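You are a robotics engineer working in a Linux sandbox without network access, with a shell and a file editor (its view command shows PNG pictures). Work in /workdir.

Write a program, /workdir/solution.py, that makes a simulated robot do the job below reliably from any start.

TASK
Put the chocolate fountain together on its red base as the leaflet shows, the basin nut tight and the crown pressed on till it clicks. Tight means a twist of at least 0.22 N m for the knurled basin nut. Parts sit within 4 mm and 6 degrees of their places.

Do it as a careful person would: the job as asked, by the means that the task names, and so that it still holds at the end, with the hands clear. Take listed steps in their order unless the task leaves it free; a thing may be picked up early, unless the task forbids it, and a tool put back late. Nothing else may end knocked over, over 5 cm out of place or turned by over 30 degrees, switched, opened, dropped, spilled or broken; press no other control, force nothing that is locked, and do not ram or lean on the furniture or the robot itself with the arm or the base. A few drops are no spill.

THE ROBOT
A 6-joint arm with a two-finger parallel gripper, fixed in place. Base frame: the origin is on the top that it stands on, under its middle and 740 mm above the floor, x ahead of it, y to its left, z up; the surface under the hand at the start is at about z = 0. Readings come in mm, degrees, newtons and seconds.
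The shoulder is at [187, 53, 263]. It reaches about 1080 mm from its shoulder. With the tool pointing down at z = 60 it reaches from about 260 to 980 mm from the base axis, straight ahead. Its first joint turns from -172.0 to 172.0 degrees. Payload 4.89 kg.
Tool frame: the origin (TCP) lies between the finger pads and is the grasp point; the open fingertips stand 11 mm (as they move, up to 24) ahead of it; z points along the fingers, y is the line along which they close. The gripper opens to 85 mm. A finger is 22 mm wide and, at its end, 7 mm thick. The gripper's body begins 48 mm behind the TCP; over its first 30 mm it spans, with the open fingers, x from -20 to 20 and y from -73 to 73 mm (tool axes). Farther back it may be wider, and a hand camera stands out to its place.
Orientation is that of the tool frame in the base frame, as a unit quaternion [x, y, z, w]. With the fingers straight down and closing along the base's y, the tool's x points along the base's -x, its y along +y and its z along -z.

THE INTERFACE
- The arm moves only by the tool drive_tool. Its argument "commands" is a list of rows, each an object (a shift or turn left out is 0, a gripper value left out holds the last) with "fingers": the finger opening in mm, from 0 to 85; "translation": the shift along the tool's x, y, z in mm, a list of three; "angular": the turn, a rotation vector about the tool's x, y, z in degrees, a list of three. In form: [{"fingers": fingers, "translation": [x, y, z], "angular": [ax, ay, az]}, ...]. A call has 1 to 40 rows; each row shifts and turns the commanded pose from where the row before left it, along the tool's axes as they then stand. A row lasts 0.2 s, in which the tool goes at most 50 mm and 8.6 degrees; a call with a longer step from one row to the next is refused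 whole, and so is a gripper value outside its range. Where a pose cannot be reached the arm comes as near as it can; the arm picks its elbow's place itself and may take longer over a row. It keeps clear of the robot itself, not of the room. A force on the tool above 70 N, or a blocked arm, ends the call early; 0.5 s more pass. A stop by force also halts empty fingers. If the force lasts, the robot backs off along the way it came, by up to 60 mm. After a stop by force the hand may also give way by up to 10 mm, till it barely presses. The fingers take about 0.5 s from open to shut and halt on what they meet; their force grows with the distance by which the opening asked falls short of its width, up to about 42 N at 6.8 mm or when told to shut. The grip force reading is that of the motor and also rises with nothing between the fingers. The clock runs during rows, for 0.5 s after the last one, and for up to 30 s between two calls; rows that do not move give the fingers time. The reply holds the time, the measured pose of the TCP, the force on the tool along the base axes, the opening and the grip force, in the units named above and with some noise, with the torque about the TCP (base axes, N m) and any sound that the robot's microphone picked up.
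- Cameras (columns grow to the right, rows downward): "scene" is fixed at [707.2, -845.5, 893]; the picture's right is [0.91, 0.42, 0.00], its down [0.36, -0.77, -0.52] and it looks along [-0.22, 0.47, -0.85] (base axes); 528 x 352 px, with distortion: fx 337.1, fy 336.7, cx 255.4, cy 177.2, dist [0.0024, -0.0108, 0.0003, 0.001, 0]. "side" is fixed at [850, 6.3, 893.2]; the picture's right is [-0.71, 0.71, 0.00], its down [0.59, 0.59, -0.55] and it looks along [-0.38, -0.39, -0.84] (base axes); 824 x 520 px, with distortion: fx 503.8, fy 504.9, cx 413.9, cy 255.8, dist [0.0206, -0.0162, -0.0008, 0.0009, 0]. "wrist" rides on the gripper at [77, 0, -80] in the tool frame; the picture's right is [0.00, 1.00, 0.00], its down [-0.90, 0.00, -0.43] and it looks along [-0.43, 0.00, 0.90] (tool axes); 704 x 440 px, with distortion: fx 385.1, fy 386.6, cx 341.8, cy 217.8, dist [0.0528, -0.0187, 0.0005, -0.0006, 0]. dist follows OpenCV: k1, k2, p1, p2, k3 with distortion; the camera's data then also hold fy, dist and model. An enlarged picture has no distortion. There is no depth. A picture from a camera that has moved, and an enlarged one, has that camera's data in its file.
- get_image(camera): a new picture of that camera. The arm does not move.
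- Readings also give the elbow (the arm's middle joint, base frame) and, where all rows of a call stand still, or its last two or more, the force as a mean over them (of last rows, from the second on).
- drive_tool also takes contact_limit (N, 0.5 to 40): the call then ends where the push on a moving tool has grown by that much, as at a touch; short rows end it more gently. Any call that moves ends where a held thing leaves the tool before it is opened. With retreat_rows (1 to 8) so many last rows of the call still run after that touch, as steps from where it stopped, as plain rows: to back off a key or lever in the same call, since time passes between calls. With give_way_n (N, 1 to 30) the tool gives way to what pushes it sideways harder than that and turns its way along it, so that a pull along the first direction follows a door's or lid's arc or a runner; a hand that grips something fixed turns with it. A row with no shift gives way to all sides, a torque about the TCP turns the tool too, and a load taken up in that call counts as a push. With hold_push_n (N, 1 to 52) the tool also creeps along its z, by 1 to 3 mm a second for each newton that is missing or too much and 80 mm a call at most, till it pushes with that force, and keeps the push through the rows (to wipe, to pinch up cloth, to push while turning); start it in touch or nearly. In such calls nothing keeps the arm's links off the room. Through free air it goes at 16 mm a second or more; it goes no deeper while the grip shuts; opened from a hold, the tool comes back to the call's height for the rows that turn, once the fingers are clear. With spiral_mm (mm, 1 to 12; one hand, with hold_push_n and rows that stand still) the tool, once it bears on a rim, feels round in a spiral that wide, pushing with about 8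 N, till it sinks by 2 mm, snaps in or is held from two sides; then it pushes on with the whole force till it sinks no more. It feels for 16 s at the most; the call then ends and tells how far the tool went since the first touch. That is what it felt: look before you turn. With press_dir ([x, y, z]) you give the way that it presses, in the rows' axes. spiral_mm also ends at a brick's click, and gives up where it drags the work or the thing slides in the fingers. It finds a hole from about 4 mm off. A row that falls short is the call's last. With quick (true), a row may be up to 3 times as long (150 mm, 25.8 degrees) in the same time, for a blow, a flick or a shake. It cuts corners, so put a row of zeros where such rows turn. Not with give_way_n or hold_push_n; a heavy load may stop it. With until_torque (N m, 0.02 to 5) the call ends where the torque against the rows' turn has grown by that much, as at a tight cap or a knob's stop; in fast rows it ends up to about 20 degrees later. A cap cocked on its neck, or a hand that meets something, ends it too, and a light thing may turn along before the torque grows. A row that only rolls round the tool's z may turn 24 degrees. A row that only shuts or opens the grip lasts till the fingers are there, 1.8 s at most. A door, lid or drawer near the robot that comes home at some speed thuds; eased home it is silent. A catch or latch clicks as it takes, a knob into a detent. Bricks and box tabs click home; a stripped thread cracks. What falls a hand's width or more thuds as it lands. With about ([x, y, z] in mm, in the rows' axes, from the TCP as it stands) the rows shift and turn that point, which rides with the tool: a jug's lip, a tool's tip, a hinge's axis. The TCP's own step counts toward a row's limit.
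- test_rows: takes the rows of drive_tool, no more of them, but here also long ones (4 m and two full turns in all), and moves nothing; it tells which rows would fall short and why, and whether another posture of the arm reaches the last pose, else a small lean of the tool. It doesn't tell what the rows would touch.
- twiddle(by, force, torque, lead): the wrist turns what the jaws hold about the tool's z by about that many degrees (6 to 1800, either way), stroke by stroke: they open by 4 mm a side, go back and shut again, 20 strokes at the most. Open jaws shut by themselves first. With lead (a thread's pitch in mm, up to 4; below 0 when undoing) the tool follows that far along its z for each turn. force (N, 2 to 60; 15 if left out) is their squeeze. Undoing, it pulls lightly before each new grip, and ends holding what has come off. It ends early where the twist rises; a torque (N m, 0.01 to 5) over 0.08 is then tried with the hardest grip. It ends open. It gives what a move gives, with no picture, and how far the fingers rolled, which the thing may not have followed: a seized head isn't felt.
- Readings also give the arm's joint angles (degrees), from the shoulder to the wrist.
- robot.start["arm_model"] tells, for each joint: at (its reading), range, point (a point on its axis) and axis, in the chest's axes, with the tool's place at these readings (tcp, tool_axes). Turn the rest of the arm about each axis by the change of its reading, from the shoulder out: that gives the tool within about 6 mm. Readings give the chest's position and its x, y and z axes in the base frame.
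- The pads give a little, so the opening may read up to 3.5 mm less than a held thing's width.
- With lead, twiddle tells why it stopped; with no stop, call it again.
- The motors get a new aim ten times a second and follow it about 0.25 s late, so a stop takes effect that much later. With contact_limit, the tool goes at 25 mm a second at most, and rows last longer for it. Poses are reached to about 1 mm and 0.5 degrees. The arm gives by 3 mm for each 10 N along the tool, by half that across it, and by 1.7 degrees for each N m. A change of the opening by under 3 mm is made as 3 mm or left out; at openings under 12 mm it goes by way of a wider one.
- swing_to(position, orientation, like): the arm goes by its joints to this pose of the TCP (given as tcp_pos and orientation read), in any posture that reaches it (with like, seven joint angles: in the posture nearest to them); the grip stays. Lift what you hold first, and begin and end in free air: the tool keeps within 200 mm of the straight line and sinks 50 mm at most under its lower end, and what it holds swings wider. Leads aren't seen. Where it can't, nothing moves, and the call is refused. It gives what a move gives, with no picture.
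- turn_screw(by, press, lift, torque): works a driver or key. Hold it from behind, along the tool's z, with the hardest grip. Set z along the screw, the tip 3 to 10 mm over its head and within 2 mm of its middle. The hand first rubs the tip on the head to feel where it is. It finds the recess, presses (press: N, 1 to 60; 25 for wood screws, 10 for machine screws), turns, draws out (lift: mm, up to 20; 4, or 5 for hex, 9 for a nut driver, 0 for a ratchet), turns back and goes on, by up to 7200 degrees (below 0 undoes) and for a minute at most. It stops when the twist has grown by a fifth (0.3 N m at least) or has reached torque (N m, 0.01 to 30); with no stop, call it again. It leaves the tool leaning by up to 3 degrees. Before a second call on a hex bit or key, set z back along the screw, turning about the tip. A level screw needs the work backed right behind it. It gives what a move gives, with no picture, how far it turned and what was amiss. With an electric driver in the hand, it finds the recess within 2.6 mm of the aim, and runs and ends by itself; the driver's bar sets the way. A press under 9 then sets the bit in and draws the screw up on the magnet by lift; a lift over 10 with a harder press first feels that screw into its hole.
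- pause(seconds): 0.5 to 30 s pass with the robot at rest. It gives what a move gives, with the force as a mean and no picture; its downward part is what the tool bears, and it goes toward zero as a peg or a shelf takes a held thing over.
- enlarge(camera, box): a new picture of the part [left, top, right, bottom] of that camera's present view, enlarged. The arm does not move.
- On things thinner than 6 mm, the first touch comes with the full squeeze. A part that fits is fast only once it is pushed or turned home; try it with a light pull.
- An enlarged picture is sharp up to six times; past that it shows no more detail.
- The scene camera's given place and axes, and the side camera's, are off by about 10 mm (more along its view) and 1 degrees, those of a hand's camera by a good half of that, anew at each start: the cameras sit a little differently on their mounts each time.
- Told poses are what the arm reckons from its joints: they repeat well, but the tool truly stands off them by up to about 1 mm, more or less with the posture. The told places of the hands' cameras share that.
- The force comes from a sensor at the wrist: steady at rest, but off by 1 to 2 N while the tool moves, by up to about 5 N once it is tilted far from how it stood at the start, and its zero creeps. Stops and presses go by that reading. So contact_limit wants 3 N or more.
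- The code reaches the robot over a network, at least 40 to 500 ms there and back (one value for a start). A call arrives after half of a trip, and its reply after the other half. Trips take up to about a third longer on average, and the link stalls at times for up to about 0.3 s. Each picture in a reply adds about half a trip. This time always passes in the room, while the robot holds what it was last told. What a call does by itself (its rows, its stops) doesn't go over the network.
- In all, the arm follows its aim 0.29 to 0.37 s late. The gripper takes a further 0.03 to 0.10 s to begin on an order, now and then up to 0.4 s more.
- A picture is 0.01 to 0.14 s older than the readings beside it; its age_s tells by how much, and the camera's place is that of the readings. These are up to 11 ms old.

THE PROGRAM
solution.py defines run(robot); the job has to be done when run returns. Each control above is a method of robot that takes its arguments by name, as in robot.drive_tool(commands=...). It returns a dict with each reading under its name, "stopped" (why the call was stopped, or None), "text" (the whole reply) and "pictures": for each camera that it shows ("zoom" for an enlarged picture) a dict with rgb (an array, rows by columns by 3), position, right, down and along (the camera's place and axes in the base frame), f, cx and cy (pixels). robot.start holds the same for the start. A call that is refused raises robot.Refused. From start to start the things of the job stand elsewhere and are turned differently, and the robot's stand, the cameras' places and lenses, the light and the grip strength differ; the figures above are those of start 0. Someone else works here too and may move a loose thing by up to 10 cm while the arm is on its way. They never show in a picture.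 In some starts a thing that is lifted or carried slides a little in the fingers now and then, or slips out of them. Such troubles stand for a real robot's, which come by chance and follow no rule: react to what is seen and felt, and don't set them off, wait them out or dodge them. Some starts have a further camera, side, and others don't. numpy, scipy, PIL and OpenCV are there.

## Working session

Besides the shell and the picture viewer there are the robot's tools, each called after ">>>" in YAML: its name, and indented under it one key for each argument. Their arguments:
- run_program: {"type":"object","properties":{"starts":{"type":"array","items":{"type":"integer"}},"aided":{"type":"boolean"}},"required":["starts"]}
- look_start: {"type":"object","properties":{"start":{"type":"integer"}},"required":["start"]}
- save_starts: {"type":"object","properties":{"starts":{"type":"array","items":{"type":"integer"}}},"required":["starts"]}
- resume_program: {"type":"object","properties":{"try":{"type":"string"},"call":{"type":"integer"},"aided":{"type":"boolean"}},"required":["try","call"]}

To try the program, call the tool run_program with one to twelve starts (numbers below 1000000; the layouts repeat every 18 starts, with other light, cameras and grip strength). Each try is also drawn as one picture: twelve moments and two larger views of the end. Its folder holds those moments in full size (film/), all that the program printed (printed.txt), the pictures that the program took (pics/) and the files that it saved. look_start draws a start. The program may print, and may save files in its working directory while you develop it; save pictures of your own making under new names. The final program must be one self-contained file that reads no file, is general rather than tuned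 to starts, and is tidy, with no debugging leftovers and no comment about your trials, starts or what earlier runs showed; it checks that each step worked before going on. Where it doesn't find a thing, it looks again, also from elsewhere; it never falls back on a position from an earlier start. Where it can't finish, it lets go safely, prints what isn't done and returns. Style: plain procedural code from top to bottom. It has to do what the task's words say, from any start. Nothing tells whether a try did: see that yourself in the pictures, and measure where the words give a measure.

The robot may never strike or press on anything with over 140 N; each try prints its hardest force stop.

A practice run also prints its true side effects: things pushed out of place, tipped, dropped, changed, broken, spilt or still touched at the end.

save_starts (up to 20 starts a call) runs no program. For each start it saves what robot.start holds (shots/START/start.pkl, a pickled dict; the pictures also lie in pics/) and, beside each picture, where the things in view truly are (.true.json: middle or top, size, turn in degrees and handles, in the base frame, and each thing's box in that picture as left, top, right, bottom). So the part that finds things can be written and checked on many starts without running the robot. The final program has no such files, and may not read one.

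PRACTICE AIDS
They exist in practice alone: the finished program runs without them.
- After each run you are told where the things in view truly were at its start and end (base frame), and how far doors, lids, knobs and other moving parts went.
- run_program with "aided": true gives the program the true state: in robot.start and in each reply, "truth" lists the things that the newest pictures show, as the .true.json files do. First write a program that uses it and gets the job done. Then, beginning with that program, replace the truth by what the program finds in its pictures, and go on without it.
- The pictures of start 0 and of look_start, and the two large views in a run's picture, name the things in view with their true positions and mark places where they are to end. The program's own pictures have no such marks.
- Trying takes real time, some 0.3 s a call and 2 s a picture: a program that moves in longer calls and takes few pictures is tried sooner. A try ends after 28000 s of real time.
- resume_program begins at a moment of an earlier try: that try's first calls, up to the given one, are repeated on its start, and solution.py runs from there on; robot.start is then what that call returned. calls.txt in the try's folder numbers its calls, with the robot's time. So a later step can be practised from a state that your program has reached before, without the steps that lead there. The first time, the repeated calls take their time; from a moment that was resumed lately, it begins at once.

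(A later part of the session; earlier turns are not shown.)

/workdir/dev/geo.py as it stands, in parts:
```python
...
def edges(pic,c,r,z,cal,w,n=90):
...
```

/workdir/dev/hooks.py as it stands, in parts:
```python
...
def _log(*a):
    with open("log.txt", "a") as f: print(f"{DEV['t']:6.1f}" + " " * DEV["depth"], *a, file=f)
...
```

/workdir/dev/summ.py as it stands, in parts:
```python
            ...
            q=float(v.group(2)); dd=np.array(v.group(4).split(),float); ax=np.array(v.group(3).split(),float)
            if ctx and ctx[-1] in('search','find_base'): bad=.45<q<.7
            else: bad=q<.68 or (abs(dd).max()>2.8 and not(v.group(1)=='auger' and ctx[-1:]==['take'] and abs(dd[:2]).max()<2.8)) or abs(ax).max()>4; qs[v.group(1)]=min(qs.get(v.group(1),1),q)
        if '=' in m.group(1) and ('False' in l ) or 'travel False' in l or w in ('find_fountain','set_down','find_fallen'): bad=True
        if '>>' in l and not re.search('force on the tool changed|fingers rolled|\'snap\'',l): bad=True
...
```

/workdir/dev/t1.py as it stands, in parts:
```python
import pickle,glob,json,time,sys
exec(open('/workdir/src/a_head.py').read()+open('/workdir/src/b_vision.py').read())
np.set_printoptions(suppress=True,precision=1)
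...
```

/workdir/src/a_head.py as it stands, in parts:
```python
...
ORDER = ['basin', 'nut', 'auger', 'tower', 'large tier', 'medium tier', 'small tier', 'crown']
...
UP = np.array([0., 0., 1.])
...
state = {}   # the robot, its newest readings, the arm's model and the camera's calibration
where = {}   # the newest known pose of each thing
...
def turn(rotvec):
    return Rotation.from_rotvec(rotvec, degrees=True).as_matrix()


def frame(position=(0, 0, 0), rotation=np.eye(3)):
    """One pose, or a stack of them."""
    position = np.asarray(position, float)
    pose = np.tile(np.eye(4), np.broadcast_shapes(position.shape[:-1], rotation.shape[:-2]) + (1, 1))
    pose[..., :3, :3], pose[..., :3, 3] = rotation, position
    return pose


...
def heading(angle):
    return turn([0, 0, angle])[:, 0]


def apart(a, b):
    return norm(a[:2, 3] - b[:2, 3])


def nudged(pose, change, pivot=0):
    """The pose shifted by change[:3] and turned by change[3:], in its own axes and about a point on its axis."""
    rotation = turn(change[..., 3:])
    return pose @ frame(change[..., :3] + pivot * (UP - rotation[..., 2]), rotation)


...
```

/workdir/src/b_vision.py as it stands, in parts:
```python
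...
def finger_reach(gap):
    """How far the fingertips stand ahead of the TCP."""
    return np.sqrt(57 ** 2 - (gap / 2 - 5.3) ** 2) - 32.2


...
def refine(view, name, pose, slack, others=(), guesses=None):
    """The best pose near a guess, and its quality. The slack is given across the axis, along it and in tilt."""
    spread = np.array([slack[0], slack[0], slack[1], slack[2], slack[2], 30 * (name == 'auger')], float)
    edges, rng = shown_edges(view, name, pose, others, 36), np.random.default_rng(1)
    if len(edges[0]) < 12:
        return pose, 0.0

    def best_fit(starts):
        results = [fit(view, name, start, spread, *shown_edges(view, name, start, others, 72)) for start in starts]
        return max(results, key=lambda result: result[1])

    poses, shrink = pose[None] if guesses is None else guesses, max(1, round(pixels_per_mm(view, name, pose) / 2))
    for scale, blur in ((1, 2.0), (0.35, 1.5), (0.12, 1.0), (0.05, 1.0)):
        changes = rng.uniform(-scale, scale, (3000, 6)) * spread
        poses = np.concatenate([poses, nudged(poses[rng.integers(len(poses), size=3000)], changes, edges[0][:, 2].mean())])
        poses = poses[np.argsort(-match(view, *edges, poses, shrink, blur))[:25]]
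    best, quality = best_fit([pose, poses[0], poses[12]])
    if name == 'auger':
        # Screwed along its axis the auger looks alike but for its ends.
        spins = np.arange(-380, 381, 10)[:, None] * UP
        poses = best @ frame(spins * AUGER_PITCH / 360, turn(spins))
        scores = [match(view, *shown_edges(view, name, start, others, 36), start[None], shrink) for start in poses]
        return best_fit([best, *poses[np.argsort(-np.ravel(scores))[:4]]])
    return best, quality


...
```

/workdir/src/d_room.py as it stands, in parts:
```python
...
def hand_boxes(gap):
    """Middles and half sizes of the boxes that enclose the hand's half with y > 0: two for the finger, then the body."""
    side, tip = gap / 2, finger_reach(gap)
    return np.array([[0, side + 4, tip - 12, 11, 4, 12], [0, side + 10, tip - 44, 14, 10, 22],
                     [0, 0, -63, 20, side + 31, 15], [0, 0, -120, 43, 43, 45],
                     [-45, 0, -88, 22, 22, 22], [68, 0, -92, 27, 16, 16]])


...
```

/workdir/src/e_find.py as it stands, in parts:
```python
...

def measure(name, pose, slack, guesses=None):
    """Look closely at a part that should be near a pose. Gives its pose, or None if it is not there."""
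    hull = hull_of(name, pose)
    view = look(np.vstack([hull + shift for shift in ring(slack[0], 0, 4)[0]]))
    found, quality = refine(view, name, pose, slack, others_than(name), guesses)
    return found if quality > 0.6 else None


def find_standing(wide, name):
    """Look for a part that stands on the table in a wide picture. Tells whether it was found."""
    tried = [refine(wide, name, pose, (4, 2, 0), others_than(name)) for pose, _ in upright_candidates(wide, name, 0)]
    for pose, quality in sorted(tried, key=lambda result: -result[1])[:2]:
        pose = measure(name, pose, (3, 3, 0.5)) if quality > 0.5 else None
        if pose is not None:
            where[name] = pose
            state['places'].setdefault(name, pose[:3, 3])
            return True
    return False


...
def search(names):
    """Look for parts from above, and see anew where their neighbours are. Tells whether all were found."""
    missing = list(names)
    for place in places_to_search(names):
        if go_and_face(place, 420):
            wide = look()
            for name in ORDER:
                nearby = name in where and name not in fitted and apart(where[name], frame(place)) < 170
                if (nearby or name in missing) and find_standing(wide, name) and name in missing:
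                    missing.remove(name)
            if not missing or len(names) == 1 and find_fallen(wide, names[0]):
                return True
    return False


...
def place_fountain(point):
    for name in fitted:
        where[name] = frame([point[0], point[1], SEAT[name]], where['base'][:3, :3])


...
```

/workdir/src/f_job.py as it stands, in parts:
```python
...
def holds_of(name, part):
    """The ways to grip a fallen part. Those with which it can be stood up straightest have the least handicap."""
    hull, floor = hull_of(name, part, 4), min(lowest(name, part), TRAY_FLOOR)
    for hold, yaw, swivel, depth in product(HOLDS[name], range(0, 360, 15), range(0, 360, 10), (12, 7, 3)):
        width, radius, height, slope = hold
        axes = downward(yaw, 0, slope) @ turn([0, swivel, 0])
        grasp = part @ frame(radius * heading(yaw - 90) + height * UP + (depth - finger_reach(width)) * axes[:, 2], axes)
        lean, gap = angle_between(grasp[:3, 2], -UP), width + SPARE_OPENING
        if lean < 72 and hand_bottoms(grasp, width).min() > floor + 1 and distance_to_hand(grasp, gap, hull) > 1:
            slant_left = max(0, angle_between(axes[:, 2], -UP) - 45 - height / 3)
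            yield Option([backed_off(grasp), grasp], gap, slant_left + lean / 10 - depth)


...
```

```bash
cd /workdir && python3 dev/summ.py 19 && sed -n '/snap_crown/,$p' runs/019_start29/log.txt | cut -c1-200
```

```text
===== 019_start28 ['The fountain is assembled.']
['search'] 27.7  v7 nut q 0.51 [ 521.2 -275.9    1.6] ax [-0.  -0.2] yaw -0 d [ 0.4 -0.   0.2] | true [320.0, -665.0] z [4.0, 21.0] tilt 0 yaw 95.0
['slide_on'] 428.8   >> stopped in row 5: it sank and bears again, or is held from two sides; the commanded pose is now the measured o {'the tool went since the first touch': [0.6, 1.2, -16.8]} [412.2, -
['line_up'] 511.8   v87 medium tier q 0.93 [ 411.2 -461.3  221.6] ax [-0.5 -0. ] yaw -9 d [ 0.5  0.4 -2.9] | true [411.0, -462.0] z [220.0, 252.0] tilt 1 yaw 80.0
   minq {'basin': 0.86, 'base': 0.87, 'nut': 0.77, 'auger': 0.79, 'tower': 0.87, 'large': 0.89, 'mediu': 0.89, 'small': 0.95, 'crown': 0.93}
===== 019_start29 ['The fountain is assembled.']
['search'] 27.8  v8 nut q 0.51 [ 567.6 -194.6    1.8] ax [-0.2 -0.1] yaw -0 d [-0.7  0.6  2.3] | true [398.0, -581.0] z [4.0, 21.0] tilt 0 yaw 84.0
   minq {'basin': 0.87, 'base': 0.87, 'nut': 0.79, 'auger': 0.78, 'tower': 0.84, 'large': 0.9, 'mediu': 0.87, 'small': 0.85, 'crown': 0.87}
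===== 019_start34 ['The fountain is assembled.']
['search'] 26.2  v8 nut q 0.52 [ 564.9 -179.5    2.2] ax [-0.1 -0.1] yaw -0 d [-1.1  0.6  2.3] | true [399.0, -576.0] z [4.0, 21.0] tilt 0 yaw 88.0
['take'] 58.0   v24 basin q 0.17 [ 515.8 -664.9    1.4] ax [ 2.6 -3.4] yaw 0 d [-9.6  0.4 -2.9] | true [526.0, -636.0] z [4.0, 39.0] tilt 0 yaw 88.0
[] 60.0  = take False
['take'] 83.5   v32 basin q 0.85 [ 530.6 -635.7   37.4] ax [ 0.8 -1.1] yaw 0 d [ 3.1  0.3 -1.3] | true [530.0, -636.0] z [35.0, 75.0] tilt 1 yaw 90.0
['slide_on'] 424.2   >> stopped in row 5: it sank and bears again, or is held from two sides; the commanded pose is now the measured o {'the tool went since the first touch': [-0.8, 1.5, -17.1]} [450.0, 
['snap_crown'] 605.2   >> stopped in row 3: the held thing left the tool; the commanded pose is now the measured one {} [451.2, -403.3, 255.1] F [0.5, -0.6, -0.6] gap 43.2
   minq {'basin': 0.17, 'base': 0.9, 'nut': 0.8, 'auger': 0.82, 'tower': 0.85, 'large': 0.93, 'mediu': 0.92, 'small': 0.92, 'crown': 0.94}
 594.9  snap_crown
 598.3   travel True [ 455. -411.  255.] room 20 j [ -60.   14.  102.  116.   90. -105.] gap 43.7
 598.3   v108 crown q 0.95 [ 455.2 -410.8  191.2] ax [ 0.  -0.2] yaw 20 d [ 0.1  0.  -0.1] | true [456.0, -411.0] z [191.0, 212.0] tilt 0 yaw 5.0
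 602.2   >> stopped in row 5: the force on the tool changed by as much as was asked; the commanded pose now lies on the ro {} [455.2, -411.5, 234.0] F [-0.3, -0.1, 1.2] gap 43.7
 604.1  = snap_crown True
 604.1  find_on_fountain crown
 606.0   travel True [ 409. -457.  341.] room 113 j [ -71.   12.   92.   99.   79. -116.] gap 43.7
 606.0   v109 crown q 0.95 [ 455.5 -410.5  191.3] ax [ 0.  -0.2] yaw 20 d [ 0.3  0.3 -0. ] | true [456.0, -411.0] z [191.0, 212.0] tilt 0 yaw 5.0
 606.0  = find_on_fountain True
 606.0 = fit_part True
```

```bash
cd /workdir && for s in 28 29 34; do sed -n '/fit_part crown/,$p' runs/019_start$s/log.txt | grep -A14 " slide_on crown" | cut -c1-250; echo; done; head -60 runs/019_start29/log.txt | cut -c1-190
```

```text
 603.1  slide_on crown
 605.7   >> stopped in row 8: the force on the tool changed by as much as was asked; the commanded pose now lies on the ro {} [410.5, -461.0, 220.2] F [1.8, -0.3, 1.9] gap 51.5
 605.7  = slide_on True
 609.2  snap_crown
 612.5   travel True [ 411. -461.  255.] room 19 j [-66.  15. 101. 117.  90. -36.] gap 43.2
 612.5   v109 crown q 0.97 [ 410.5 -461.3  192.3] ax [-0.  -0.1] yaw 21 d [-0.4 -0.1 -0.2] | true [411.0, -462.0] z [192.0, 213.0] tilt 0 yaw 36.0
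 616.5   >> stopped in row 5: the force on the tool changed by as much as was asked; the commanded pose now lies on the ro {} [410.2, -461.6, 235.5] F [2.0, -0.4, 1.3] gap 43.2
 618.4   >>  {'heard': 'snap'} [410.1, -461.8, 234.0] F [-0.1, 1.9, 13.9] gap 44.0
 620.3  = snap_crown True
 620.3  find_on_fountain crown
 622.1   travel True [ 353. -429.  341.] room 112 j [-74.  -2. 110. 117.  82. -44.] gap 43.2
 622.1   v110 crown q 0.95 [ 410.8 -460.9  191. ] ax [ 0.1 -0.1] yaw 21 d [-0.1  0.3 -1.2] | true [411.0, -462.0] z [191.0, 212.0] tilt 0 yaw 36.0
 622.1  = find_on_fountain True
 622.1 = fit_part True

 588.8  slide_on crown
 591.4   >> stopped in row 8: the force on the tool changed by as much as was asked; the commanded pose now lies on the ro {'heard': 'snap'} [455.6, -410.9, 219.4] F [0.5, -0.7, -0.2] gap 50.1
 591.4  = slide_on True
 594.9  snap_crown
 598.3   travel True [ 455. -411.  255.] room 20 j [ -60.   14.  102.  116.   90. -105.] gap 43.7
 598.3   v108 crown q 0.95 [ 455.2 -410.8  191.2] ax [ 0.  -0.2] yaw 20 d [ 0.1  0.  -0.1] | true [456.0, -411.0] z [191.0, 212.0] tilt 0 yaw 5.0
 602.2   >> stopped in row 5: the force on the tool changed by as much as was asked; the commanded pose now lies on the ro {} [455.2, -411.5, 234.0] F [-0.3, -0.1, 1.2] gap 43.7
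 604.1  = snap_crown True
 604.1  find_on_fountain crown
 606.0   travel True [ 409. -457.  341.] room 113 j [ -71.   12.   92.   99.   79. -116.] gap 43.7
 606.0   v109 crown q 0.95 [ 455.5 -410.5  191.3] ax [ 0.  -0.2] yaw 20 d [ 0.3  0.3 -0. ] | true [456.0, -411.0] z [191.0, 212.0] tilt 0 yaw 5.0
 606.0  = find_on_fountain True
 606.0 = fit_part True

 589.1  slide_on crown
 591.5   >> stopped in row 7: the force on the tool changed by as much as was asked; the commanded pose now lies on the ro {} [450.8, -403.7, 220.3] F [-0.4, -0.6, 1.5] gap 50.8
 591.5  = slide_on True
 594.7  snap_crown
 597.9   travel True [ 451. -404.  255.] room 19 j [ -60.   13.  104.  117.   90. -105.] gap 43.6
 597.9   v114 crown q 0.94 [ 451.3 -403.5  192.4] ax [ 0. -0.] yaw 29 d [ 0.3  0.3 -0. ] | true [451.0, -404.0] z [192.0, 213.0] tilt 0 yaw -67.0
 601.8   >> stopped in row 5: the force on the tool changed by as much as was asked; the commanded pose now lies on the ro {} [451.7, -403.1, 235.3] F [0.1, -0.5, 0.7] gap 43.6
 604.1   >>  {'heard': 'snap'} [451.6, -403.5, 234.4] F [0.3, -0.3, 15.0] gap 40.0
 605.2   >> stopped in row 3: the held thing left the tool; the commanded pose is now the measured one {} [451.2, -403.3, 255.1] F [0.5, -0.6, -0.6] gap 43.2
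 605.2  = snap_crown True
 605.2  find_on_fountain crown
 607.8   travel True [ 387. -421.  341.] room 112 j [-72.   3. 104. 107.  78. -87.] gap 43.2
 607.8   v115 crown q 0.94 [ 451.  -403.7  191.1] ax [0. 0.] yaw 29 d [ 0.   0.2 -1.3] | true [451.0, -404.0] z [191.0, 212.0] tilt 0 yaw -67.0
 607.8  = find_on_fountain True
 607.8 = fit_part True

   2.6 find_base
   7.2  travel True [ 421. -406.  312.] room 212 j [-60.  13.  94.  98.  95. -30.] gap 85.1
  12.2  travel True [ 467. -386.  197.] room 100 j [-57.  17. 108. 126.  90.  70.] gap 85.1
  15.5  travel True [ 440. -356.  251.] room 155 j [-58.   8. 111. 119.  90.  19.] gap 85.1
  19.6  travel True [ 426. -412.  197.] room 100 j [-62.  16. 110. 126.  90. -75.] gap 85.1
  22.9  travel True [ 444. -401.  160.] room 67 j [-60.  20. 112. 132.  90. -23.] gap 85.1
  22.9  v2 base q 0.88 [ 453.7 -416.    -3.5] ax [-0. -0.] yaw -0 d [ 2.6 -9.8 -3.5] | true [457.0, -412.0] z [0.0, 95.0] tilt 0 yaw -145.0
  22.9  v3 base q 0.89 [ 457.8 -416.2   -3.6] ax [-0. -0.] yaw -0 d [  6.7 -10.   -3.6] | true [457.0, -412.0] z [0.0, 95.0] tilt 0 yaw -145.0
  22.9  v4 base q 0.86 [ 460.6 -410.5   -3.3] ax [ 0. -0.] yaw 0 d [ 9.5 -4.3 -3.3] | true [457.0, -412.0] z [0.0, 95.0] tilt 0 yaw -145.0
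  22.9  v5 base q 0.82 [ 459.9 -414.6   -3.4] ax [ 0. -0.] yaw 0 d [ 8.8 -8.4 -3.4] | true [457.0, -412.0] z [0.0, 95.0] tilt 0 yaw -145.0
  22.9  cal [ 1.1 -3.4 -5. ] [-0.1 -0.3  0.2] q 0.89 [ 456.1 -412.     0. ] ax [0. 0.] yaw 0 mount [ 77.5  -0.1 -80.1] leaflet [ 287.7 -456.4    9.4] ax [-0.4  1.1] yaw 88 | true [457.0, -41
  22.9 = find_base True
  22.9 search ['basin', 'nut', 'auger', 'tower', 'large tier', 'medium tier', 'small tier', 'crown']
  27.8  travel True [ 446. -133.  312.] room 251 j [-34.  -6. 114. 100.  96. -34.] gap 85.1
  27.8  v7 nut q 0.43 [567.5 -61.   -4.3] ax [-0.  -0.4] yaw -0 d [ 4.1  2.  -8.1] | true [398.0, -581.0] z [4.0, 21.0] tilt 0 yaw 84.0
  27.8  v8 nut q 0.51 [ 567.6 -194.6    1.8] ax [-0.2 -0.1] yaw -0 d [-0.7  0.6  2.3] | true [398.0, -581.0] z [4.0, 21.0] tilt 0 yaw 84.0
  27.8  v9 tower q 0.20 [516.6 -79.3  -1.1] ax [-0.8 -0.6] yaw -0 d [ 3.5  2.3 -2.1] | true [379.0, -745.0] z [4.0, 139.0] tilt 0 yaw 84.0
  27.8  v10 large tier q 1.00 [429.7 -53.4   5. ] ax [-0.   0.1] yaw 0 d [0.2 0.  0.8] | true [430.0, -54.0] z [4.0, 34.0] tilt 0 yaw 87.0
  27.8  v11 medium tier q 0.98 [ 559.6 -192.     5.4] ax [-0.1 -0.1] yaw -0 d [-0.7  0.6  2.1] | true [561.0, -192.0] z [4.0, 34.0] tilt 0 yaw -96.0
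  27.8  v12 small tier q 1.00 [562.1 -63.1   5.5] ax [-0.  -0.1] yaw -0 d [0.2 0.4 0.3] | true [562.0, -63.0] z [4.0, 34.0] tilt 0 yaw 158.0
  27.8  v13 crown q 1.00 [ 413.1 -202.5    4.5] ax [-0.1 -0.1] yaw -0 d [0.  0.5 0.7] | true [414.0, -203.0] z [4.0, 25.0] tilt 0 yaw -15.0
  38.7  travel True [ 458. -570.  312.] room 218 j [-63.  31.  69.  95.  99. -63.] gap 85.1
  38.7  v15 basin q 0.99 [ 517.2 -678.5    4.6] ax [-0.  -0.2] yaw -0 d [ 0.2  0.  -0.3] | true [519.0, -679.0] z [4.0, 39.0] tilt 0 yaw 84.0
  38.7  v16 nut q 1.00 [ 397.3 -580.3    3.3] ax [ 0. -0.] yaw 0 d [0.1 0.3 1.5] | true [398.0, -581.0] z [4.0, 21.0] tilt 0 yaw 84.0
  38.7  v17 auger q 0.89 [ 380.7 -658.8    4.4] ax [-0.1  0. ] yaw 84 d [ 0.4 -0.2 -1.9] | true [382.0, -660.0] z [4.0, 114.0] tilt 0 yaw 84.0
  38.7  v18 tower q 0.97 [ 377.6 -743.7    4. ] ax [-0.1 -0.2] yaw -0 d [ 0.3 -0.4 -1.7] | true [379.0, -745.0] z [4.0, 139.0] tilt 0 yaw 84.0
  38.7 = search True
  38.7 fit_part basin
  38.7  search ['basin']
  48.0   travel True [ 467. -679.  312.] room 177 j [-66.  47.  42.  85.  99. -66.] gap 85.1
  48.0   v20 basin q 0.98 [ 517.8 -678.5    4.6] ax [-0.  -0.3] yaw -0 d [ 0.3  0.2 -0.7] | true [519.0, -679.0] z [4.0, 39.0] tilt 0 yaw 84.0
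  48.0   v21 nut q 1.00 [ 397.8 -579.9    3.6] ax [-0.  0.] yaw 0 d [ 0.2 -0.1  2.1] | true [398.0, -581.0] z [4.0, 21.0] tilt 0 yaw 84.0
  48.0   v22 auger q 0.77 [ 381.4 -658.8    4.2] ax [-0.2 -0. ] yaw 84 d [ 0.1  0.7 -4.7] | true [382.0, -660.0] z [4.0, 114.0] tilt 0 yaw 84.0
  48.0   v23 tower q 0.95 [ 378.3 -743.7    4.4] ax [-0.1 -0.1] yaw -0 d [ 0.4  0.1 -0.7] | true [379.0, -745.0] z [4.0, 139.0] tilt 0 yaw 84.0
  48.0  = search True
  48.0  take basin
  61.5   travel True [ 576. -578.   84.] room 30 j [-48.  53.  79. 145. 125. -22.] gap 16.0
  61.5   v24 basin q 0.87 [ 517.4 -678.8    3.5] ax [-0.1 -0.1] yaw -0 d [-0.4 -0.2 -1.1] | true [519.0, -679.0] z [4.0, 39.0] tilt 0 yaw 84.0
  66.4   v25 basin q 0.91 [ 517.4 -678.7    3.5] ax [-0.1 -0. ] yaw -0 d [-0.  0. -0.] | true [519.0, -679.0] z [4.0, 39.0] tilt 0 yaw 84.0
  71.5   v26 basin q 0.94 [ 517.2 -678.1   37.2] ax [-0.1 -0.1] yaw 0 d [-0.1 -0.  -0.8] | true [519.0, -678.0] z [38.0, 73.0] tilt 0 yaw 84.0
  71.5  = take True
  71.5  line_up basin 0
  76.1   travel True [ 507. -383.  156.] room 25 j [-39.  31. 103. 130. 127.   7.] gap 5.3
  77.1   v27 basin q 0.91 [ 449.2 -440.1  118.8] ax [0.1 0.3] yaw -15 d [-0.1 -0.2 -0.6] | true [450.0, -440.0] z [119.0, 155.0] tilt 0 yaw 69.0
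  77.1   v28 base q 0.87 [ 456.2 -411.9   -0.5] ax [-0.2  0. ] yaw -0 d [ 0.1  0.1 -0.5] | true [457.0, -412.0] z [0.0, 95.0] tilt 0 yaw -145.0
  80.9   v29 basin q 0.87 [ 455.8 -412.1  100.2] ax [-0.1  0.1] yaw -15 d [-0.3 -0.3 -0.2] | true [457.0, -412.0] z [100.0, 136.0] tilt 0 yaw 69.0
  80.9  = line_up True
  80.9  slide_on basin
  85.8   >> stopped in row 19: the force on the tool changed by as much as was asked; the commanded pose now lies on the r {} [515.5, -353.7, 95.3] F [0.8, 2.2, 0.2] gap 5.3
  85.8  = slide_on True
  89.3  find_on_fountain basin
  92.2   travel True [ 439. -348.  206.] room 85 j [-56.   8. 123. 143.  94.  19.] gap 16.0
  92.2   v30 basin q 0.96 [ 456.5 -412.4   59.8] ax [-0.  -0.1] yaw -15 d [ 0.6 -0.5 -0.5] | true [457.0, -412.0] z [60.0, 95.0] tilt 0 yaw 69.0
  92.2  = find_on_fountain True
  92.2 = fit_part True
  92.2 fit_part nut
  92.2  search ['nut']
  95.7   travel True [ 423. -537.  312.] room 196 j [-71.  24.  79.  97.  82.  49.] gap 16.0
  95.7   v32 nut q 0.94 [ 396.7 -580.9    3. ] ax [0. 0.] yaw -0 d [0.4 0.1 1.7] | true [398.0, -581.0] z [4.0, 21.0] tilt 0 yaw 84.0
  95.7   v33 auger q 0.40 [ 456.6 -418.4   -5.2] ax [-1.5  0.8] yaw 129 d [ 1.2 -2.3  2.5] | true [382.0, -660.0] z [4.0, 114.0] tilt 0 yaw 84.0
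```

```bash
cd /workdir && python3 - <<'EOF'
p='/workdir/src/e_find.py'; s=open(p).read()
s=s.replace('''def measure(name, pose, slack, guesses=None):''','''def measure(name, pose, slack, guesses=None, enough=0.6):''')
s=s.replace("return found if quality > 0.6 else None","return found if quality > enough else None")
s=s.replace("pose = measure(name, pose, (3, 3, 0.5)) if quality > 0.5 else None","pose = measure(name, pose, (3, 3, 0.5), enough=0.68) if quality > 0.5 else None")
s=s.replace("            for name in ORDER:\n                nearby","            for name in sorted(ORDER, key=radius_of, reverse=True):\n                nearby")
open(p,'w').write(s)
p='/workdir/src/b_vision.py'; s=open(p).read()
s=s.replace('''        changes = rng.uniform(-scale, scale, (3000, 6)) * spread
        poses = np.concatenate([poses, nudged(poses[rng.integers(len(poses), size=3000)], changes, edges[0][:, 2].mean())])
''','''        picked, changes = poses[rng.integers(len(poses), size=3000)], rng.uniform(-scale, scale, (3000, 6)) * spread
        poses = np.concatenate([poses, nudged(picked, changes, edges[0][:, 2].mean())])
''')
open(p,'w').write(s)
p='/workdir/src/d_room.py'; s=open(p).read()
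s=s.replace('"""Middles and half sizes of the boxes that enclose the hand\'s half with y > 0: two for the finger, then the body."""','"""Middles and half sizes of the boxes round the hand\'s half with y > 0: two for the finger, then the body."""')
open(p,'w').write(s)
p='/workdir/src/f_job.py'; s=open(p).read()
s=s.replace('''        grasp = part @ frame(radius * heading(yaw - 90) + height * UP + (depth - finger_reach(width)) * axes[:, 2], axes)
''','''        tcp = radius * heading(yaw - 90) + height * UP + (depth - finger_reach(width)) * axes[:, 2]
        grasp = part @ frame(tcp, axes)
''')
open(p,'w').write(s)
p='/workdir/dev/hooks.py'; s=open(p).read()
s+='''_find_standing = find_standing
def find_standing(wide, name):
    old = where.get(name); r = _find_standing(wide, name)
    if old is not None and (not r or apart(old, where[name]) > 4): _log('MOVED' if r else 'UNSEEN', name, round(apart(old, where[name])))
    return r
'''
open(p,'w').write(s)
p='/workdir/dev/summ.py'; s=open(p).read()
s=s.replace("w in ('find_fountain','set_down','find_fallen'): bad=True","w in ('find_fountain','set_down','find_fallen','MOVED','UNSEEN','SABOTAGE'): bad=True")
s=s.replace("bad=.45<q<.7","bad=.55<q<.75")
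open(p,'w').write(s)
EOF
cat > dev/sab.py <<'EOF'
# ---- sabotage: shifted beliefs and dropped parts
SAB = {'shift': 0.0, 'drop': 0.0, 'rng': None, 'armed': None, 'dropped': set(), 'shifted': set(), 'only': None}
def _rng():
    if SAB['rng'] is None: SAB['rng'] = np.random.default_rng(int(abs(where['base'][0, 3] * 1000)) + SAB.get('seed', 0))
    return SAB['rng']
_put_on = put_on
def put_on(name):
    r = _rng()
    if name not in SAB['shifted'] and r.random() < SAB['shift']:
        SAB['shifted'].add(name); d = heading(r.uniform(0, 360)) * r.uniform(15, 100)
        where['base'] = frame(where['base'][:3, 3], turn([0, 0, r.uniform(0, 360)])); place_fountain(where['base'][:3, 3] + d); _log('SABOTAGE shift', d)
    if name not in SAB['dropped'] and r.random() < SAB['drop'] and (SAB['only'] is None or name in SAB['only']):
        SAB['dropped'].add(name); SAB['armed'] = r.uniform(*SAB.get('when', (0.1, 1)))
    return _put_on(name)
_drive = drive
def drive(rows, **options):
    if SAB['armed'] is not None and state['held'] and len(rows) > 6:
        k = max(1, int(SAB['armed'] * len(rows))); SAB['armed'] = None
        rows = [dict(row) for row in rows[:k + 2]]; rows[max(0, k - 1)]['fingers'] = min(85., state['opening'] + 6)
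        _drive(rows, **options); _log('SABOTAGE drop', state['held'], state['tool'][:3, 3])
        return dict(_drive([{'fingers': 0.}, {}, {}]), stopped='dropped')
    return _drive(rows, **options)
EOF
echo "SAB.update(shift=0.7)" > /tmp/s1.py; dev/build.sh dev/sab.py /tmp/s1.py; awk 'length>120{print FILENAME": "FNR}' src/*.py
```

```text
1367 solution.py
```

>>> run_program:
  starts: [30,31,35,22]
  aided: true

```text
start 30: the program ran to its end; ended at 633 s after 345 calls; force stops 0; side effects: none; picture: runs/020_start30/film.png
truly, at the start (base frame, mm): fountain base middle [526.0, -378.0, 48.0], turned 171.0 degrees; fountain basin middle [540.0, -691.0, 22.0], turned 90.0 degrees; fountain auger middle [402.0, -685.0, 59.0], turned 90.0 degrees; fountain tower middle [408.0, -770.0, 72.0], turned 90.0 degrees; large fountain tier middle [413.0, -37.0, 19.0], turned 84.0 degrees; medium fountain tier middle [531.0, -169.0, 19.0], turned 84.0 degrees; small fountain tier middle [559.0, -36.0, 19.0], turned 84.0 degrees; knurled basin nut middle [410.0, -605.0, 13.0], turned 90.0 degrees; fountain crown middle [391.0, -188.0, 15.0], turned -103.0 degrees; tier draining tray middle [468.0, -97.0, 6.0], turned 84.0 degrees
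truly, at the end (base frame, mm): fountain base middle [524.0, -374.0, 48.0], turned 168.0 degrees; fountain basin middle [524.0, -375.0, 78.0], turned 87.0 degrees; fountain auger middle [525.0, -374.0, 137.0], turned 75.0 degrees; fountain tower middle [524.0, -374.0, 132.0], turned 68.0 degrees; large fountain tier middle [524.0, -374.0, 110.0], turned 78.0 degrees; medium fountain tier middle [524.0, -374.0, 142.0], turned 78.0 degrees; small fountain tier middle [524.0, -374.0, 172.0], turned 41.0 degrees; knurled basin nut middle [524.0, -374.0, 72.0], turned 19.0 degrees; fountain crown middle [524.0, -374.0, 202.0], turned -88.0 degrees; chocolate fountain leaflet middle [169.0, -454.0, 133.0], turned 91.0 degrees; basin draining tray middle [500.0, -690.0, 7.0], turned 90.0 degrees
The fountain is assembled.

start 31: the program ran to its end; ended at 637 s after 355 calls; force stops 0; side effects: none; picture: runs/020_start31/film.png
truly, at the start (base frame, mm): fountain base middle [619.0, 9.0, 48.0], turned -87.0 degrees; fountain basin middle [477.0, -220.0, 22.0], turned 46.0 degrees; fountain auger middle [381.0, -120.0, 59.0], turned 46.0 degrees; fountain tower middle [326.0, -185.0, 72.0], turned 46.0 degrees; large fountain tier middle [782.0, 297.0, 19.0], turned 67.0 degrees; medium fountain tier middle [779.0, 105.0, 19.0], turned -130.0 degrees; small fountain tier middle [924.0, 193.0, 19.0], turned -57.0 degrees; knurled basin nut middle [443.0, -69.0, 13.0], turned 46.0 degrees; fountain crown middle [691.0, 189.0, 15.0], turned 49.0 degrees; basin draining tray middle [448.0, -192.0, 7.0], turned 46.0 degrees
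truly, at the end (base frame, mm): fountain base middle [617.0, 9.0, 48.0], turned -87.0 degrees; fountain basin middle [617.0, 9.0, 78.0], turned 82.0 degrees; fountain auger middle [617.0, 9.0, 137.0], turned 93.0 degrees; fountain tower middle [617.0, 9.0, 132.0], turned 108.0 degrees; large fountain tier middle [617.0, 8.0, 110.0], turned 9.0 degrees; medium fountain tier middle [617.0, 9.0, 142.0], turned -170.0 degrees; small fountain tier middle [617.0, 9.0, 172.0], turned -123.0 degrees; knurled basin nut middle [617.0, 9.0, 72.0], turned 80.0 degrees; fountain crown middle [617.0, 9.0, 202.0], turned 59.0 degrees; basin draining tray middle [448.0, -192.0, 7.0], turned 46.0 degrees; chocolate fountain leaflet middle [456.0, 282.0, 133.0], turned 46.0 degrees
The fountain is assembled.

start 35: the program ran to its end; ended at 782 s after 375 calls; force stops 0; side effects: none; picture: runs/020_start35/film.png
truly, at the start (base frame, mm): fountain base middle [374.0, -471.0, 48.0], turned 80.0 degrees; fountain basin middle [428.0, -740.0, 22.0], turned 95.0 degrees; fountain auger middle [290.0, -748.0, 59.0], turned 95.0 degrees; fountain tower middle [304.0, -832.0, 72.0], turned 95.0 degrees; large fountain tier middle [310.0, -140.0, 19.0], turned 90.0 degrees; medium fountain tier middle [457.0, -274.0, 19.0], turned -103.0 degrees; small fountain tier middle [465.0, -112.0, 19.0], turned -49.0 degrees; knurled basin nut middle [290.0, -667.0, 13.0], turned 95.0 degrees; fountain crown middle [291.0, -305.0, 15.0], turned -133.0 degrees; tier draining tray middle [370.0, -195.0, 6.0], turned 90.0 degrees; chocolate fountain leaflet middle [56.0, -500.0, 133.0], turned 87.0 degrees
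truly, at the end (base frame, mm): fountain base middle [326.0, -507.0, 48.0], turned 80.0 degrees; fountain basin middle [327.0, -507.0, 78.0], turned 60.0 degrees; fountain auger middle [326.0, -507.0, 137.0], turned 80.0 degrees; fountain tower middle [327.0, -506.0, 132.0], turned 55.0 degrees; large fountain tier middle [327.0, -506.0, 110.0], turned 73.0 degrees; medium fountain tier middle [327.0, -506.0, 142.0], turned -123.0 degrees; small fountain tier middle [327.0, -506.0, 172.0], turned -65.0 degrees; knurled basin nut middle [326.0, -507.0, 72.0], turned 118.0 degrees; fountain crown middle [327.0, -506.0, 202.0], turned -95.0 degrees; chocolate fountain leaflet middle [56.0, -500.0, 133.0], turned 87.0 degrees; basin draining tray middle [388.0, -743.0, 7.0], turned 95.0 degrees
The fountain is assembled.

start 22: the program ran to its end; ended at 696 s after 362 calls; force stops 0; side effects: none; picture: runs/020_start22/film.png
truly, at the start (base frame, mm): fountain base middle [496.0, -412.0, 48.0], turned 124.0 degrees; fountain basin middle [514.0, -717.0, 22.0], turned 90.0 degrees; fountain auger middle [376.0, -712.0, 59.0], turned 90.0 degrees; fountain tower middle [383.0, -797.0, 72.0], turned 90.0 degrees; large fountain tier middle [402.0, -79.0, 19.0], turned 90.0 degrees; medium fountain tier middle [531.0, -200.0, 19.0], turned 90.0 degrees; small fountain tier middle [547.0, -65.0, 19.0], turned 90.0 degrees; knurled basin nut middle [384.0, -632.0, 13.0], turned 90.0 degrees; fountain crown middle [348.0, -209.0, 15.0], turned -155.0 degrees; tier draining tray middle [462.0, -135.0, 6.0], turned 90.0 degrees
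truly, at the end (base frame, mm): fountain base middle [495.0, -411.0, 48.0], turned 124.0 degrees; fountain basin middle [495.0, -410.0, 78.0], turned 62.0 degrees; fountain auger middle [495.0, -410.0, 137.0], turned 124.0 degrees; fountain tower middle [495.0, -411.0, 132.0], turned 85.0 degrees; large fountain tier middle [495.0, -411.0, 110.0], turned 80.0 degrees; medium fountain tier middle [495.0, -411.0, 142.0], turned 80.0 degrees; small fountain tier middle [495.0, -411.0, 172.0], turned 78.0 degrees; knurled basin nut middle [495.0, -411.0, 72.0], turned 152.0 degrees; fountain crown middle [495.0, -411.0, 202.0], turned -102.0 degrees; chocolate fountain leaflet middle [169.0, -473.0, 133.0], turned 89.0 degrees; basin draining tray middle [474.0, -717.0, 7.0], turned 90.0 degrees
The fountain is assembled.
```

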